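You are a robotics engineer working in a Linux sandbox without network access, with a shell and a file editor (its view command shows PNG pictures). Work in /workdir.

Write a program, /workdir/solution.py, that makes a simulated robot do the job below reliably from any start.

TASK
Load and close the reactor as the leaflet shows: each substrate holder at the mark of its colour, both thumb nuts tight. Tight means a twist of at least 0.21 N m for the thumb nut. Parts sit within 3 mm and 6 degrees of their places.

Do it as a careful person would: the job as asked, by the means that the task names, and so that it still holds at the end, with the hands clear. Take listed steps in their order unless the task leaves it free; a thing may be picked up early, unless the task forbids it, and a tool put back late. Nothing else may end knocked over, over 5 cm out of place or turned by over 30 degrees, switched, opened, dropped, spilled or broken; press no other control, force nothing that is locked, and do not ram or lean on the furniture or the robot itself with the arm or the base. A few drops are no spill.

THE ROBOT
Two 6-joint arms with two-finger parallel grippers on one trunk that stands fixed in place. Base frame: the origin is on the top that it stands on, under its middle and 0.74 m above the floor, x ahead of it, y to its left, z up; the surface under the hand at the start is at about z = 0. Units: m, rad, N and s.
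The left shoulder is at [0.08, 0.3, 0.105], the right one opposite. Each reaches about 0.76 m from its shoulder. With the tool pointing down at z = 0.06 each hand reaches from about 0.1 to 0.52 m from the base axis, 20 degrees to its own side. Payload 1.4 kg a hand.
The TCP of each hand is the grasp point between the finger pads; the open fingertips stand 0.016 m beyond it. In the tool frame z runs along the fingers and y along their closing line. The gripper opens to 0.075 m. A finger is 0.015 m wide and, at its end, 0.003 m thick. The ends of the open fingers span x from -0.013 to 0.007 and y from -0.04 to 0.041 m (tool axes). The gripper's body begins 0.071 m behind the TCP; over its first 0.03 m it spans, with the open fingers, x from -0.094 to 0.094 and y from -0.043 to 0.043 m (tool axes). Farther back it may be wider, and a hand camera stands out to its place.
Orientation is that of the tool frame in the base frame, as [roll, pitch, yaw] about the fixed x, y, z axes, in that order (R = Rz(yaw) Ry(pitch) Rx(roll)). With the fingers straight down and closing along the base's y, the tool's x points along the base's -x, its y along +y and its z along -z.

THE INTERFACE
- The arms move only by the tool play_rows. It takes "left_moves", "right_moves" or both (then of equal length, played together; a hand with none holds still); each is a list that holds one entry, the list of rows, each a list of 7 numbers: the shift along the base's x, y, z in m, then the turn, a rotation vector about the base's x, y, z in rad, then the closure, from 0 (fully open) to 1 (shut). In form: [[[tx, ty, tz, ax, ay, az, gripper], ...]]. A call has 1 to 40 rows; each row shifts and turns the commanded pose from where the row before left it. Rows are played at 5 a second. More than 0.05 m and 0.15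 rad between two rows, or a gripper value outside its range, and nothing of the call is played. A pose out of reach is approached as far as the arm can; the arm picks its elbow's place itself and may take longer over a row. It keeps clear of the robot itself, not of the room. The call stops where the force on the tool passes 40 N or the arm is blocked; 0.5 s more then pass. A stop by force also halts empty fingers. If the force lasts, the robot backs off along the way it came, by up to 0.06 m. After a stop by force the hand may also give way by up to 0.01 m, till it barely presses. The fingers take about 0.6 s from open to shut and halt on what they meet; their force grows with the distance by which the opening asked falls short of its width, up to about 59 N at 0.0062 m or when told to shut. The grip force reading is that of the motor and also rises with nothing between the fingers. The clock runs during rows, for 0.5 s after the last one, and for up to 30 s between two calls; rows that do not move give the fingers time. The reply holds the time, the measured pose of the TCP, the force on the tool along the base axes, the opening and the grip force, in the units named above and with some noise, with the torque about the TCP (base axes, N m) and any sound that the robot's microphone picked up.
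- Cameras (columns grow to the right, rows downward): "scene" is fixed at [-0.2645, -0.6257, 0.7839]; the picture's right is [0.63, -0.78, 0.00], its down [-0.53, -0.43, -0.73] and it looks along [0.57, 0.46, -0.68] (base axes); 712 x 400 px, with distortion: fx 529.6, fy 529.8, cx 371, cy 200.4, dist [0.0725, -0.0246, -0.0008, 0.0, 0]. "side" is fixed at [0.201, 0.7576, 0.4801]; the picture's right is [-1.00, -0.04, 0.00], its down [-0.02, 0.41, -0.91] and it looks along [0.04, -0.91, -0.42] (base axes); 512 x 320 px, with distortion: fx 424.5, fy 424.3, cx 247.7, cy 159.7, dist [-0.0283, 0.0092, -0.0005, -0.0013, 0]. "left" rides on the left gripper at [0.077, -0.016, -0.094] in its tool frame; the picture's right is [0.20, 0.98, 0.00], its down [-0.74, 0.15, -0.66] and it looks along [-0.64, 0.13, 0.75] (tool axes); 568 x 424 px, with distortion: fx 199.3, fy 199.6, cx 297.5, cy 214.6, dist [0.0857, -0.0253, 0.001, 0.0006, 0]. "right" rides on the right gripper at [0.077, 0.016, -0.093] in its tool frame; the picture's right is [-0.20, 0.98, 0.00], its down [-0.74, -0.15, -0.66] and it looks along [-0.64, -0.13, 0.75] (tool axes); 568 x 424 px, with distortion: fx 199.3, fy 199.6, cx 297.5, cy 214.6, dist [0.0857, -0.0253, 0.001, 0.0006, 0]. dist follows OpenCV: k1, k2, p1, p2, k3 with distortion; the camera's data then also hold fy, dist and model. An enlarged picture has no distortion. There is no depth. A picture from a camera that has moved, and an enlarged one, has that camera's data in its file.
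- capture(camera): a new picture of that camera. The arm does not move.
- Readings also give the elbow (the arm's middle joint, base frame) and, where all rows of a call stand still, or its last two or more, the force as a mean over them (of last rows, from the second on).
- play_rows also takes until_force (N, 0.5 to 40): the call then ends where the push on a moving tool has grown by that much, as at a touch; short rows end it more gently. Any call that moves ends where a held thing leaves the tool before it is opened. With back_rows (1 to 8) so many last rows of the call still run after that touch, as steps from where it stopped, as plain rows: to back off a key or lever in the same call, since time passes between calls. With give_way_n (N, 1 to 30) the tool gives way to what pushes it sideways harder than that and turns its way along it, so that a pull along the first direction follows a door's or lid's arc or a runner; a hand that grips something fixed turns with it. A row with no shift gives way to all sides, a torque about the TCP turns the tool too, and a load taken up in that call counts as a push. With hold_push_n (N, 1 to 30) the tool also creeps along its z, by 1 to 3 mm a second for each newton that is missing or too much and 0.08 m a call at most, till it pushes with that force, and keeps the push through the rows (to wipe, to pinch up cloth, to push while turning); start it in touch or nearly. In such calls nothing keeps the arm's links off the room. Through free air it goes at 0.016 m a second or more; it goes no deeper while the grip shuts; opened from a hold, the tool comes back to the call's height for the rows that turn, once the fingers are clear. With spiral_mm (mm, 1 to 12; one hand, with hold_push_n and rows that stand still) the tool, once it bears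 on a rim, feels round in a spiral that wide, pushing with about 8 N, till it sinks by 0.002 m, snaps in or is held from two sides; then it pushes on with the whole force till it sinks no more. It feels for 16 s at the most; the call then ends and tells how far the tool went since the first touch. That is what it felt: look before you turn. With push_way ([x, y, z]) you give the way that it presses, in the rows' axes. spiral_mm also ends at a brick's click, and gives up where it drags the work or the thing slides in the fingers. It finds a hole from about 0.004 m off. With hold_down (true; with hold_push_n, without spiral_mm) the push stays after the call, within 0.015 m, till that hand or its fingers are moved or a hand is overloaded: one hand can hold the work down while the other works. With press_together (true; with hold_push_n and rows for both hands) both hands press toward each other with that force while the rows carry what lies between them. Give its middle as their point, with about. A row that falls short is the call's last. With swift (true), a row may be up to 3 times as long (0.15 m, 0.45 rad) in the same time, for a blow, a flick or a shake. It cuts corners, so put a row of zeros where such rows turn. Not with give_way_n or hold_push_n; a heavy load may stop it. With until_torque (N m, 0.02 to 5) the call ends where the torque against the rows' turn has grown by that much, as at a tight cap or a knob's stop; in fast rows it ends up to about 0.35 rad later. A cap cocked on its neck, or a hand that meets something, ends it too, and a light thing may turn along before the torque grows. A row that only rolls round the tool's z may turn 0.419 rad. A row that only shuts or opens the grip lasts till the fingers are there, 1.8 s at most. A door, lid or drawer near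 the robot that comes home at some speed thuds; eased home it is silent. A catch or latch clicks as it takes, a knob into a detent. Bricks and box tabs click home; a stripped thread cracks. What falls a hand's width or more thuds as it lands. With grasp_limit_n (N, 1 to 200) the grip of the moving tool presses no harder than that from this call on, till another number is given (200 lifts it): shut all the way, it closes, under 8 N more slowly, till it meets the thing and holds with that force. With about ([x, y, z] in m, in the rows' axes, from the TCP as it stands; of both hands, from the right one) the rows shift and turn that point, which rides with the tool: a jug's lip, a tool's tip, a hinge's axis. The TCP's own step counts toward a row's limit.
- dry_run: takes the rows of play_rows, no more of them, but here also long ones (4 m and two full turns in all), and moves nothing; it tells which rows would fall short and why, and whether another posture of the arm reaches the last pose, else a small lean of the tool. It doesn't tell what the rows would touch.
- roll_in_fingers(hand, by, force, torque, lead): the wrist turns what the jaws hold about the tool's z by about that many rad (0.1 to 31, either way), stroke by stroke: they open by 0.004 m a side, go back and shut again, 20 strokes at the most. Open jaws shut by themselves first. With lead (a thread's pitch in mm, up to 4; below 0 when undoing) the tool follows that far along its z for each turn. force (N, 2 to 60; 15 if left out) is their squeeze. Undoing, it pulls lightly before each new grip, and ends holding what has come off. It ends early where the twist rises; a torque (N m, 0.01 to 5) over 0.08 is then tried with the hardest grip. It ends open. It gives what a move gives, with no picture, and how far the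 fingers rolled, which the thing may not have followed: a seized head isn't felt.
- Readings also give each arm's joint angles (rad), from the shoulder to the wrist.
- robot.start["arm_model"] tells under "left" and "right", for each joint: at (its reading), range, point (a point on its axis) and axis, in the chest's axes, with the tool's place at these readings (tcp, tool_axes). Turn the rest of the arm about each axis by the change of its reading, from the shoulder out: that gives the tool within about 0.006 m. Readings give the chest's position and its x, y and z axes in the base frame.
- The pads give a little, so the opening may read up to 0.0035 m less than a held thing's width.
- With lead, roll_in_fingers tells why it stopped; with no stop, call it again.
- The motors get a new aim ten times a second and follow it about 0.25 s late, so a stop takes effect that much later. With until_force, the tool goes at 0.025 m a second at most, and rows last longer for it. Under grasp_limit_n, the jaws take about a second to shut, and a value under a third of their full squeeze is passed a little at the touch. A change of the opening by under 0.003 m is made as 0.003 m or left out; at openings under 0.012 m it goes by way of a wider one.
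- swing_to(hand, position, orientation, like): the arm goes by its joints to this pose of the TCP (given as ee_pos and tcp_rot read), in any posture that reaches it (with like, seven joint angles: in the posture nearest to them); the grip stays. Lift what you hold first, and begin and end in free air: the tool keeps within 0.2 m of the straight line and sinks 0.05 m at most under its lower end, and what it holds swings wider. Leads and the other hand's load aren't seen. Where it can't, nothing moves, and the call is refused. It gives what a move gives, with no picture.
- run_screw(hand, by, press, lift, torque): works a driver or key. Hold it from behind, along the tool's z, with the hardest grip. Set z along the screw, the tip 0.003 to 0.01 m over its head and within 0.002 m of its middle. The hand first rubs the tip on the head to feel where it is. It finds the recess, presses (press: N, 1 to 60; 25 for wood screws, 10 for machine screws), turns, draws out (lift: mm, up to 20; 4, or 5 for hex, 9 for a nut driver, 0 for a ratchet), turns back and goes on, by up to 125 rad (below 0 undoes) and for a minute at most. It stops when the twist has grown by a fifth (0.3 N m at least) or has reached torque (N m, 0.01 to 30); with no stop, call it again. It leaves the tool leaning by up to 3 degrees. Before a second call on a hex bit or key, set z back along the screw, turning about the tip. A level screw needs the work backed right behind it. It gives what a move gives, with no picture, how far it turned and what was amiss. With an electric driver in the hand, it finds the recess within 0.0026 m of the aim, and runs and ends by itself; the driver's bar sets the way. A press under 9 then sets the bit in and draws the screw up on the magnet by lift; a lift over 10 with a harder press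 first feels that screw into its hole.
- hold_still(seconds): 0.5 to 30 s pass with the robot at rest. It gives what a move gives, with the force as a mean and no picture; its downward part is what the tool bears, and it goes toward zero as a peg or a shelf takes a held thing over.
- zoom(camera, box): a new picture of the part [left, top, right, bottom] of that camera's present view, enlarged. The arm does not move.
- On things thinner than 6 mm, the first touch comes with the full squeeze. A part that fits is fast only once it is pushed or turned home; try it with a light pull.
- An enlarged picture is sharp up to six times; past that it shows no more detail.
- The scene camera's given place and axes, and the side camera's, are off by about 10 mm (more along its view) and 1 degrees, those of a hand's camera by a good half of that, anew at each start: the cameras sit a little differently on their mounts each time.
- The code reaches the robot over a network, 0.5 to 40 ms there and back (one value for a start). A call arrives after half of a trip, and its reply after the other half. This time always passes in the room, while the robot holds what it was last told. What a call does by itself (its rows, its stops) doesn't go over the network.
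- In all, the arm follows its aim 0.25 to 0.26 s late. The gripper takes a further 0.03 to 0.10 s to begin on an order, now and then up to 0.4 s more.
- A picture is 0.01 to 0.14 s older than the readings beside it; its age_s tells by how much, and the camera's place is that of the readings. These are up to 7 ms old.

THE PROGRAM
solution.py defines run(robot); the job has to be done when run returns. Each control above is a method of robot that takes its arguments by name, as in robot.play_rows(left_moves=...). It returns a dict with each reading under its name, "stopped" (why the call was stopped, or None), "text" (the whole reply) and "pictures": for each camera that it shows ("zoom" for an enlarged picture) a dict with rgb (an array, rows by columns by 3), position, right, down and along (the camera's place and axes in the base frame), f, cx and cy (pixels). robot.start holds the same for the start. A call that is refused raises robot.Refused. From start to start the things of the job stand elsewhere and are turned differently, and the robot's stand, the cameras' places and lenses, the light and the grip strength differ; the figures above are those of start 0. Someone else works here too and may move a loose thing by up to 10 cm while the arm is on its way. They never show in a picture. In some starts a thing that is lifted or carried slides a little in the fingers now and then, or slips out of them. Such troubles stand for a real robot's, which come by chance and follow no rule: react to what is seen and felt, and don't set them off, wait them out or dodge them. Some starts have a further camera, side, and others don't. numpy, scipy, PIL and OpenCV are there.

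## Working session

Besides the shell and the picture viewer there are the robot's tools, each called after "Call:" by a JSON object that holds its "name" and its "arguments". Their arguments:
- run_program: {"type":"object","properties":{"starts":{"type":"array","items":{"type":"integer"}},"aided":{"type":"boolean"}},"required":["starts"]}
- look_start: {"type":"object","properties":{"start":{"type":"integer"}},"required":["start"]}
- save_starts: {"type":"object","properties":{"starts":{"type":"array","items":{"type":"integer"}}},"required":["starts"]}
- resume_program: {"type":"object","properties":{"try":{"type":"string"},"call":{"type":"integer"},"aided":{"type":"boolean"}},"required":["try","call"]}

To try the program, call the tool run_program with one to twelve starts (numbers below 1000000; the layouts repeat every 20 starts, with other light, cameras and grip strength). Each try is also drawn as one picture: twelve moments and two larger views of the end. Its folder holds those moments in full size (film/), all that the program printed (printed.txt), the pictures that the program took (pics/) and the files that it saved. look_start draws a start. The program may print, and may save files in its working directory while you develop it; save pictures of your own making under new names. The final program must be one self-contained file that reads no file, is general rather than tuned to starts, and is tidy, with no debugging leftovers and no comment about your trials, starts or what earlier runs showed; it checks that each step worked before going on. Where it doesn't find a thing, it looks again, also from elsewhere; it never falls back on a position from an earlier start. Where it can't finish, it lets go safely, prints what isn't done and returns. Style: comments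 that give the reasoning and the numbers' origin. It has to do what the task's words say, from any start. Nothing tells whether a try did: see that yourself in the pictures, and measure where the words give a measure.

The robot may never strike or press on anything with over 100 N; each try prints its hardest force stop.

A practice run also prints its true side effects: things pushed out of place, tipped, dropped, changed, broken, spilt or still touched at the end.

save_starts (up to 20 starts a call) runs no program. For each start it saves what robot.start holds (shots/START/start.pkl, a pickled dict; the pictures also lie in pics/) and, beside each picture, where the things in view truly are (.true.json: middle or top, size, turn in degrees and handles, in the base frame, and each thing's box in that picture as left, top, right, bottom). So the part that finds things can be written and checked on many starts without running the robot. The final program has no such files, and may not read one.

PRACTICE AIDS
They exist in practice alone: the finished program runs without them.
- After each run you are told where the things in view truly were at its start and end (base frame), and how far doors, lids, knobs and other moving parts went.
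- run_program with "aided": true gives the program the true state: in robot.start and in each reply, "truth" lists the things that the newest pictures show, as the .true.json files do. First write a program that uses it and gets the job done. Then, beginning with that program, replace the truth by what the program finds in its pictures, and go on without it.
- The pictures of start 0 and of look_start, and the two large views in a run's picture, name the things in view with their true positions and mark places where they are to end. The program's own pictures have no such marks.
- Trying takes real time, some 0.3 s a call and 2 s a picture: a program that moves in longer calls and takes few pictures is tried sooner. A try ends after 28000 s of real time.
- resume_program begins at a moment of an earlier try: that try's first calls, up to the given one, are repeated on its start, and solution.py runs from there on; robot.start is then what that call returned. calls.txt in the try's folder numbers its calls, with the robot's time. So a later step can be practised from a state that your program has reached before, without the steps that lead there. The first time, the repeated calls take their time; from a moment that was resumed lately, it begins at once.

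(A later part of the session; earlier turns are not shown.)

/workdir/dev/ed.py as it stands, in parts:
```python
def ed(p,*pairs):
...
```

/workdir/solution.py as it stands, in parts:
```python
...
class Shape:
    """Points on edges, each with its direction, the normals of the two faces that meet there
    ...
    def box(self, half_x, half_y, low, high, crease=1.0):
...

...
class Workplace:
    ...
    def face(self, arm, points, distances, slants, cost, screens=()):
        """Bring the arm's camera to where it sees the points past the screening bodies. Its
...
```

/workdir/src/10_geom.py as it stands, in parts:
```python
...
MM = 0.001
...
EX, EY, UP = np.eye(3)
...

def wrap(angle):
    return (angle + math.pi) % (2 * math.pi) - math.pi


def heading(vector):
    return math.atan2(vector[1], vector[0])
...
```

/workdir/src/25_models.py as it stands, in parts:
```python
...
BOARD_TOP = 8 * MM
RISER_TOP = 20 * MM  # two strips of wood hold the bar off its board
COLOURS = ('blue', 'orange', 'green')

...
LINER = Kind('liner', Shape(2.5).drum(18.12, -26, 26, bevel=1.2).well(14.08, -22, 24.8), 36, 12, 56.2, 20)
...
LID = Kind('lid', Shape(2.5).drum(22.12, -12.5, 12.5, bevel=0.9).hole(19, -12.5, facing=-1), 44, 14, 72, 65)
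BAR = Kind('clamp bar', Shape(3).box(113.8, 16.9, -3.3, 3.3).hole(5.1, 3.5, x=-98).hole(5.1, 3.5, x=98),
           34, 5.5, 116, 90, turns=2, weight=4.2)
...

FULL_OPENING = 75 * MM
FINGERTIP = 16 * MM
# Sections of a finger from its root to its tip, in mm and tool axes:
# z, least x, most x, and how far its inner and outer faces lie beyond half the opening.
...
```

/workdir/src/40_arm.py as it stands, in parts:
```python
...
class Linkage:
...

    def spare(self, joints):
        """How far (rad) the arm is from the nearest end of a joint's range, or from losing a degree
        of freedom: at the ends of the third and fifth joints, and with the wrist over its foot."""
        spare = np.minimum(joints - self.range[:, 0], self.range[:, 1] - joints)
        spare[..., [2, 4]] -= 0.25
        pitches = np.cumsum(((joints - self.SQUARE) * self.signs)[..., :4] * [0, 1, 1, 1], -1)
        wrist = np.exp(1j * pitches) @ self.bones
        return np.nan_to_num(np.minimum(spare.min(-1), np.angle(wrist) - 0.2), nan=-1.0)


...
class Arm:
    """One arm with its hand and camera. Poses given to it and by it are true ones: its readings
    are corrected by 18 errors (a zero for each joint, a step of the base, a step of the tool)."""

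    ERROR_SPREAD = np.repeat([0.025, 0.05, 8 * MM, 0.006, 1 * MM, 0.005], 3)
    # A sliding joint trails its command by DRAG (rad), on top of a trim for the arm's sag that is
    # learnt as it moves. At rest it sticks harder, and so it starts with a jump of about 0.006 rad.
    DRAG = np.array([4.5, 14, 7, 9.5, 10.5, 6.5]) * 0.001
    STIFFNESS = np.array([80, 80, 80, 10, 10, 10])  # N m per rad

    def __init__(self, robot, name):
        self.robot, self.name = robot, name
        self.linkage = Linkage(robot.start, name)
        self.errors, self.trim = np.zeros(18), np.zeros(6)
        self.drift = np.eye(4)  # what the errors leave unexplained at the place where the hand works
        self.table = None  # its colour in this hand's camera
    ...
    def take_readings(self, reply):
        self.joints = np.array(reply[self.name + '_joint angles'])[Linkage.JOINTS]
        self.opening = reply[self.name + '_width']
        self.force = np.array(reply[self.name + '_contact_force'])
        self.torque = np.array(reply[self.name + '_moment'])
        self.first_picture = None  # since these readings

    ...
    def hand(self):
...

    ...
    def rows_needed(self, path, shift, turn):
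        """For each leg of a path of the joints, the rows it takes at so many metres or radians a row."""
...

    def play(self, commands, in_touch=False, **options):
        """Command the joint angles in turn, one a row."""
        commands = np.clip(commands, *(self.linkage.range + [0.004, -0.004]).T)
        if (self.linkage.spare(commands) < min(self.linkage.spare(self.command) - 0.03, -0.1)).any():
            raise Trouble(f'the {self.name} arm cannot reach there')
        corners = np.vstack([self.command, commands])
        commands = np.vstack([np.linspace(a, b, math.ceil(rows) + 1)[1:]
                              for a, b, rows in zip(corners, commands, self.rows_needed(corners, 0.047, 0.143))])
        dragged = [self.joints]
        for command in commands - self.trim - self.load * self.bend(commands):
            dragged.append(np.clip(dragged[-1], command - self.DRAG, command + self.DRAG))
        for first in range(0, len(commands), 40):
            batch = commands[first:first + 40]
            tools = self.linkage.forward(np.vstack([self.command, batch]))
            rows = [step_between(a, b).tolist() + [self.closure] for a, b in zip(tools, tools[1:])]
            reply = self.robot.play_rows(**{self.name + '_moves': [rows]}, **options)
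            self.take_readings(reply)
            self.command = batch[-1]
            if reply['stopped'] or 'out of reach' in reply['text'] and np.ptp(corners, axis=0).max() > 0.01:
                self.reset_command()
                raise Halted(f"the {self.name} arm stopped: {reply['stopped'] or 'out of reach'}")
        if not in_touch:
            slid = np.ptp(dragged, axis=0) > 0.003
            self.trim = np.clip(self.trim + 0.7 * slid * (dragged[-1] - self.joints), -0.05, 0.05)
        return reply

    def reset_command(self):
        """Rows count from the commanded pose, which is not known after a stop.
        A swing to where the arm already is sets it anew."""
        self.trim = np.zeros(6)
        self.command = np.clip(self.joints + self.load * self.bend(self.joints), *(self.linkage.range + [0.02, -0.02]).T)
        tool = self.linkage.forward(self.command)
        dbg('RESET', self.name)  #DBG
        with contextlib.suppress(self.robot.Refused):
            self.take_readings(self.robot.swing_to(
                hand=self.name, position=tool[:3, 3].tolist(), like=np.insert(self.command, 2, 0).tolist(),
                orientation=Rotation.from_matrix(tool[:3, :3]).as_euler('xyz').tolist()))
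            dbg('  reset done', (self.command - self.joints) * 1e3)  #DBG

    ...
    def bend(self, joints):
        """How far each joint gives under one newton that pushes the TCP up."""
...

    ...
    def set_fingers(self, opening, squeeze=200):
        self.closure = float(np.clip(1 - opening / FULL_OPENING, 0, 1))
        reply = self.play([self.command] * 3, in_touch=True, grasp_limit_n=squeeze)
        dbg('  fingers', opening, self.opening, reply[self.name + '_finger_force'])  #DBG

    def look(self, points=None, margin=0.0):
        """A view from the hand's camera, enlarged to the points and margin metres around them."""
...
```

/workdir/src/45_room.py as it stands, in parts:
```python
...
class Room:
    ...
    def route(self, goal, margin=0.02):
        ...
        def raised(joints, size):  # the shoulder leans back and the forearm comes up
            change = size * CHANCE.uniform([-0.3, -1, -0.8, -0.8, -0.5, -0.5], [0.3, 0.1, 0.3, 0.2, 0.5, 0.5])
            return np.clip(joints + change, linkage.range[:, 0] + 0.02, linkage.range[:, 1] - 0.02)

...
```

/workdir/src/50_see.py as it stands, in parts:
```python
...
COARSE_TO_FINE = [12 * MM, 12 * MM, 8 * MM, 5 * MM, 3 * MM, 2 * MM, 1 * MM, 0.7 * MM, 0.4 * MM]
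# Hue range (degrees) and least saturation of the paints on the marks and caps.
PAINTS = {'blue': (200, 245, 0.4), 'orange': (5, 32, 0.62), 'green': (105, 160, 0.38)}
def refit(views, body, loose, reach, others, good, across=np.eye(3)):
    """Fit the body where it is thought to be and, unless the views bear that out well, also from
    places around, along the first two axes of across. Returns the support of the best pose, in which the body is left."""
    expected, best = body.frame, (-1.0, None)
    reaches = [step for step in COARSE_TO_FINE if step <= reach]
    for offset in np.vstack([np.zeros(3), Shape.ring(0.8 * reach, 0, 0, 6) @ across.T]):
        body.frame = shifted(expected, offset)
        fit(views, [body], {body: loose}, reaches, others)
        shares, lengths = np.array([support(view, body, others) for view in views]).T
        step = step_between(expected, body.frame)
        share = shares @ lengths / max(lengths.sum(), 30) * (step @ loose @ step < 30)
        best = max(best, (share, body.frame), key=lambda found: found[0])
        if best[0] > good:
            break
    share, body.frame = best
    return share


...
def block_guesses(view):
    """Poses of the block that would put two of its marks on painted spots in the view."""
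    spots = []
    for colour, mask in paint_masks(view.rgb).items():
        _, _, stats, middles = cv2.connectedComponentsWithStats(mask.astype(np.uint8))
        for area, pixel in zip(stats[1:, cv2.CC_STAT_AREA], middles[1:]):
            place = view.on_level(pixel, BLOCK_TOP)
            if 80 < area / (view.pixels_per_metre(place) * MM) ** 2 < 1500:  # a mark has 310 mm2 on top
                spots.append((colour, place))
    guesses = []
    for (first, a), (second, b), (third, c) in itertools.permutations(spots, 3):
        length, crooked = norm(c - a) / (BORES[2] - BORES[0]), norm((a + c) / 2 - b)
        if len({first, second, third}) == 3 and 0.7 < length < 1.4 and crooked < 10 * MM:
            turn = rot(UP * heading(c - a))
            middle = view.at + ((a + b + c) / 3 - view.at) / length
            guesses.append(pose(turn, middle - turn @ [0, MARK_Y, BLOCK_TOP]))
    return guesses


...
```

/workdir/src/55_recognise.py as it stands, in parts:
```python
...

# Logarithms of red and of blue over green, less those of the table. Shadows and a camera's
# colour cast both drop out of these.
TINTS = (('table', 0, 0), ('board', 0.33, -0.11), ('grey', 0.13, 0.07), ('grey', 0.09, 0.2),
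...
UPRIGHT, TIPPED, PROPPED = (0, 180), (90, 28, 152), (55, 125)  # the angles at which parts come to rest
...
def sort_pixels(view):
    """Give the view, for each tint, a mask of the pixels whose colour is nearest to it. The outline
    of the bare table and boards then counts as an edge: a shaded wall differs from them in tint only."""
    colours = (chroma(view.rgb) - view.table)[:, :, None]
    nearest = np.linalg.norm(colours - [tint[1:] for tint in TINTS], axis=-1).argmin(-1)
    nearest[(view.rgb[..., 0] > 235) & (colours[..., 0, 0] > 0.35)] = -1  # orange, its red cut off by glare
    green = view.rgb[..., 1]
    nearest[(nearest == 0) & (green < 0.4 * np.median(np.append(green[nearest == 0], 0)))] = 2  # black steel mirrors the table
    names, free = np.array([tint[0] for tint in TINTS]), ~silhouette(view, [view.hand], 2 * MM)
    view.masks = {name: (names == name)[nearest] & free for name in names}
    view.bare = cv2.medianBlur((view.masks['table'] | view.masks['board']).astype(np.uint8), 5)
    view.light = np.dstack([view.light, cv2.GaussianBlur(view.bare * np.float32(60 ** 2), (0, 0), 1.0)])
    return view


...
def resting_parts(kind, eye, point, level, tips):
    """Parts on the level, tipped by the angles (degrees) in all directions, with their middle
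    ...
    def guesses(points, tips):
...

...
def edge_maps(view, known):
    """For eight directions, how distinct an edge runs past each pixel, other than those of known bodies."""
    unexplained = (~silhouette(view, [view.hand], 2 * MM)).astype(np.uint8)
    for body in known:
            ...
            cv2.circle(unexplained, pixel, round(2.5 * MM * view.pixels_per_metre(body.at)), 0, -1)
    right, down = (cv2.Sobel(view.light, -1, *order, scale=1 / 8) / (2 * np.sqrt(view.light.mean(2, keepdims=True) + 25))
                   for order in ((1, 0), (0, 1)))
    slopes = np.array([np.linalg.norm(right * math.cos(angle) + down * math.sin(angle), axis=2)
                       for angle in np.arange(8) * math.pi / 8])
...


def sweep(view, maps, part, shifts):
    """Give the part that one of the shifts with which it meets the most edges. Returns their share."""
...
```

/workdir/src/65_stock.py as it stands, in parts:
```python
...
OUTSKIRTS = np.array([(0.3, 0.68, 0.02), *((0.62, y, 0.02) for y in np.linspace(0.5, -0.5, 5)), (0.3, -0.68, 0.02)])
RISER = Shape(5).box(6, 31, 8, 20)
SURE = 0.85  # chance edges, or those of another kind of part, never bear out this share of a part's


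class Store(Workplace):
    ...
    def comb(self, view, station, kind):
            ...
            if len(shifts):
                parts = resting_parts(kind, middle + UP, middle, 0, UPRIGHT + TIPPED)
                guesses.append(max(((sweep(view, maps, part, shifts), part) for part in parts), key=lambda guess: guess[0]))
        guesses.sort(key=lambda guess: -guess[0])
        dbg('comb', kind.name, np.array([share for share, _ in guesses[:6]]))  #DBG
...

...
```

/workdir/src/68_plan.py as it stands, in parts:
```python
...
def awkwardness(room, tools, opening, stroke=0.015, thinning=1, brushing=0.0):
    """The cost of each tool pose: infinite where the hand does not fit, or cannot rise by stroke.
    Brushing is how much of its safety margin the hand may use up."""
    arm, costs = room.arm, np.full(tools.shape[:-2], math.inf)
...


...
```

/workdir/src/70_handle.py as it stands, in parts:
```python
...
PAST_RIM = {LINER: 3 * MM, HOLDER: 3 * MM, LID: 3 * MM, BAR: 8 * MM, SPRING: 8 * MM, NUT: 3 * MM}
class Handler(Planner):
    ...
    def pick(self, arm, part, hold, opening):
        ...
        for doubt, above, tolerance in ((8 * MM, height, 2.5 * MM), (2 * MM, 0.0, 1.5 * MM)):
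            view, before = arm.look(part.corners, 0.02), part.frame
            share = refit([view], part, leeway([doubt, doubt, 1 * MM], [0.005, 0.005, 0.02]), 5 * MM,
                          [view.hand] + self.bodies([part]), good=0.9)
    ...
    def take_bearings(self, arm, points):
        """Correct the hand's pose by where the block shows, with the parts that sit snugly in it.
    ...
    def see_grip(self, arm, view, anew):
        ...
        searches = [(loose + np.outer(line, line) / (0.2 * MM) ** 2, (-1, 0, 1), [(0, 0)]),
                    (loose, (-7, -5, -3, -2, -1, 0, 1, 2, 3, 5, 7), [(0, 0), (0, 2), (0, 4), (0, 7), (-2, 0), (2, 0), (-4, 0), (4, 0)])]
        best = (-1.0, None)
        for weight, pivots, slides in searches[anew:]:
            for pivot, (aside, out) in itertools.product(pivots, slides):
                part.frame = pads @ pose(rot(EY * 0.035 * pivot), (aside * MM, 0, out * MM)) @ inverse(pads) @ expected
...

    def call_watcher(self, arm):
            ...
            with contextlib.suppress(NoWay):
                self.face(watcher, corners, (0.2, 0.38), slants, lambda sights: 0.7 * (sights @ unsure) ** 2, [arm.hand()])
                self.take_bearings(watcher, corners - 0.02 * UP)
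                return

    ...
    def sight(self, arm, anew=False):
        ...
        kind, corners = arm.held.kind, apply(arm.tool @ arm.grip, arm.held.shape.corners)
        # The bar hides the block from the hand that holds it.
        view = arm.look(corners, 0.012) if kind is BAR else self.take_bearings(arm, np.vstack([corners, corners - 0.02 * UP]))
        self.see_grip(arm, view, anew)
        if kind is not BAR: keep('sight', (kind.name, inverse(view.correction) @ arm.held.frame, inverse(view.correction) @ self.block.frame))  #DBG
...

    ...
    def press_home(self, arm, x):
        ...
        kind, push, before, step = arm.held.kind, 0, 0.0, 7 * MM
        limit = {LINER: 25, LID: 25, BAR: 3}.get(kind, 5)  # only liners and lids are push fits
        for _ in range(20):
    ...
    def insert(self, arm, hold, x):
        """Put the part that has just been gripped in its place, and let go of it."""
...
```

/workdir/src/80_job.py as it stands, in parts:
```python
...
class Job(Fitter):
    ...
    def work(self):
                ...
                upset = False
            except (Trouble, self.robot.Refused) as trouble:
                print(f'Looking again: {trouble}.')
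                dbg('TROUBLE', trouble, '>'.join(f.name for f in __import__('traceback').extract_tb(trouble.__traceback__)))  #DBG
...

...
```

```bash
cd /workdir; python - <<'E'
import sys; sys.path.insert(0,'dev')
from ed import ed
ed('src/10_geom.py',"""def wrap(angle):
    return (angle + math.pi) % (2 * math.pi) - math.pi


""","")
ed('src/25_models.py',
"RISER_TOP = 20 * MM  # two strips of wood hold the bar off its board\n","",
"""FULL_OPENING = 75 * MM
FINGERTIP = 16 * MM
""","""# The gripper, by the robot's description; the fingers' taper was measured with the hand cameras.
FULL_OPENING = 75 * MM
FINGERTIP = 16 * MM  # beyond the TCP
""")
ed('src/65_stock.py',
"RISER = Shape(5).box(6, 31, 8, 20)\n","RISER = Shape(5).box(6, 31, 8, 20)  # two such strips of wood hold the bar off its board\n",
"SURE = 0.85  # chance edges, or those of another kind of part, never bear out this share of a part's\n",
"SURE = 0.85  # more of a part's edges than chance, or a part of another kind, will bear out\n",
"""                parts = resting_parts(kind, middle + UP, middle, 0, UPRIGHT + TIPPED)
                guesses.append(max(((sweep(view, maps, part, shifts), part) for part in parts), key=lambda guess: guess[0]))
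""","""                tried = [(sweep(view, maps, part, shifts), part)
                         for part in resting_parts(kind, middle + UP, middle, 0, UPRIGHT + TIPPED)]
                guesses.append(max(tried, key=lambda guess: guess[0]))
""")
ed('src/40_arm.py',
"""        self.force = np.array(reply[self.name + '_contact_force'])
""","""        self.force = np.array(reply[self.name + '_contact_force'])  #DBG
""",
"""        reply = self.play([self.command] * 3, in_touch=True, grasp_limit_n=squeeze)
        dbg('  fingers', opening, self.opening, reply[self.name + '_finger_force'])  #DBG
""","""        self.play([self.command] * 3, in_touch=True, grasp_limit_n=squeeze)
        dbg('  fingers', opening, self.opening)  #DBG
""",
"""        self.command = np.clip(self.joints + self.load * self.bend(self.joints), *(self.linkage.range + [0.02, -0.02]).T)
""","""        self.command = self.linkage.clip(self.joints + self.load * self.bend(self.joints), 0.02)
""",
"""        commands = np.clip(commands, *(self.linkage.range + [0.004, -0.004]).T)
""","""        commands = self.linkage.clip(commands, 0.004)
""",
"""    def spare(self, joints):
""","""    def clip(self, joints, margin):
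        return np.clip(joints, self.range[:, 0] + margin, self.range[:, 1] - margin)

    def spare(self, joints):
""",
"""        commands = np.vstack([np.linspace(a, b, math.ceil(rows) + 1)[1:]
                              for a, b, rows in zip(corners, commands, self.rows_needed(corners, 0.047, 0.143))])
""","""        counts = self.rows_needed(corners, 0.047, 0.143)  # a row may be 0.05 m and 0.15 rad long
        commands = np.vstack([np.linspace(a, b, math.ceil(count) + 1)[1:]
                              for a, b, count in zip(corners, commands, counts)])
""",
"""        for first in range(0, len(commands), 40):
""","""        for first in range(0, len(commands), 40):  # a call takes 40 rows
""",
"""    ERROR_SPREAD = np.repeat([0.025, 0.05, 8 * MM, 0.006, 1 * MM, 0.005], 3)
    # A sliding joint trails its command by DRAG (rad), on top of a trim for the arm's sag that is
    # learnt as it moves. At rest it sticks harder, and so it starts with a jump of about 0.006 rad.
""","""    # Together these make the 2 to 6 degrees and few millimetres by which the readings are said to be off.
    ERROR_SPREAD = np.repeat([0.025, 0.05, 8 * MM, 0.006, 1 * MM, 0.005], 3)
    # A sliding joint trails its command by DRAG (rad), on top of a trim for the arm's sag that is
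    # learnt as it moves. At rest it sticks harder, and so it starts with a jump of about 0.006 rad.
    # Drag and stiffness were measured by comparing commands with the joints' readings.
""")
ed('src/45_room.py',
"return np.clip(joints + change, linkage.range[:, 0] + 0.02, linkage.range[:, 1] - 0.02)","return linkage.clip(joints + change, 0.02)")
ed('src/50_see.py',
"""    places around, along the first two axes of across. Returns the support of the best pose, in which the body is left.\"\"\"
""","""    places around, along the first two axes of across. Returns the support of the best pose, in which
    the body is left.\"\"\"
""",
"Poses of the block that would put two of its marks on painted spots in the view.","Poses of the block that would put its three marks on painted spots in the view.",
"# Hue range (degrees) and least saturation of the paints on the marks and caps.","# Hue range (degrees) and least saturation of the paints on the marks, as the hand cameras show them.")
ed('src/55_recognise.py',
"""# Logarithms of red and of blue over green, less those of the table. Shadows and a camera's
# colour cast both drop out of these.""","""# Logarithms of red and of blue over green, less those of the table, as measured with the hand
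# cameras. Shadows and a camera's colour cast both drop out of these.""",
"""    green = view.rgb[..., 1]
    nearest[(nearest == 0) & (green < 0.4 * np.median(np.append(green[nearest == 0], 0)))] = 2  # black steel mirrors the table
""","""    green, as_table = view.rgb[..., 1], nearest == 0
    nearest[as_table & (green < 0.4 * np.median(np.append(green[as_table], 0)))] = 2  # black steel mirrors the table
""",
"""    right, down = (cv2.Sobel(view.light, -1, *order, scale=1 / 8) / (2 * np.sqrt(view.light.mean(2, keepdims=True) + 25))
                   for order in ((1, 0), (0, 1)))
""","""    light_per_level = 2 * np.sqrt(view.light.mean(2, keepdims=True) + 25)
    right, down = (cv2.Sobel(view.light, -1, *order, scale=1 / 8) / light_per_level for order in ((1, 0), (0, 1)))
""")
ed('src/70_handle.py',
"""            view, before = arm.look(part.corners, 0.02), part.frame
""","""            view = arm.look(part.corners, 0.02)
            before = part.frame  #DBG
""",
"""                    (loose, (-7, -5, -3, -2, -1, 0, 1, 2, 3, 5, 7), [(0, 0), (0, 2), (0, 4), (0, 7), (-2, 0), (2, 0), (-4, 0), (4, 0)])]
""","""                    (loose, (-7, -5, -3, -2, -1, 0, 1, 2, 3, 5, 7),
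                     [(0, 0), (0, 2), (0, 4), (0, 7), (-2, 0), (2, 0), (-4, 0), (4, 0)])]
""",
"""        for weight, pivots, slides in searches[anew:]:
""","""        for weight, pivots, slides in searches[anew:]:  # pivots in steps of 2 degrees, slides in mm
""",
"""                self.face(watcher, corners, (0.2, 0.38), slants, lambda sights: 0.7 * (sights @ unsure) ** 2, [arm.hand()])
""","""                self.face(watcher, corners, (0.2, 0.38), slants, lambda sights: 0.7 * (sights @ unsure) ** 2,
                          [arm.hand()])
""",
"""        # The bar hides the block from the hand that holds it.
        view = arm.look(corners, 0.012) if kind is BAR else self.take_bearings(arm, np.vstack([corners, corners - 0.02 * UP]))
""","""        if kind is BAR:  # it hides the block from the hand that holds it
            view = arm.look(corners, 0.012)
        else:
            view = self.take_bearings(arm, np.vstack([corners, corners - 0.02 * UP]))
""",
"limit = {LINER: 25, LID: 25, BAR: 3}.get(kind, 5)  # only liners and lids are push fits","limit = {LINER: 25, LID: 25, BAR: 3}.get(kind, 5)  # liners and lids are push fits, which take up to 25 N")
ed('src/68_plan.py',
"Brushing is how much of its safety margin the hand may use up.","Brushing is how much of its safety margin the hand may use up.")
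ed('src/80_job.py',
"            except (Trouble, self.robot.Refused) as trouble:\n","            except (Trouble, self.robot.Refused, np.linalg.LinAlgError) as trouble:\n")
E
grep -n "wrap\b\|RISER_TOP" dev/*.py | head; ./build.sh final; python dev/lint.py; cp solution.py /tmp/final_candidate.py; ./build.sh; (time python dev/smoke.py runs/028_start31) 2>&1 | tail -15
```

```text
2427 solution.py
once: []
attr never loaded: set()
funcs never used: ['run']
undefined: set()
False [] 0
2507 solution.py
The reactor is loaded and closed.
1057.600000000084 717

real	1m52.078s
user	2m0.108s
sys	0m1.288s
```

```bash
cd /workdir
df -h /workdir | tail -1; du -sh runs
```

```text
/dev/vda        252G  3.9G   78G   5% /
2.5G	runs
```

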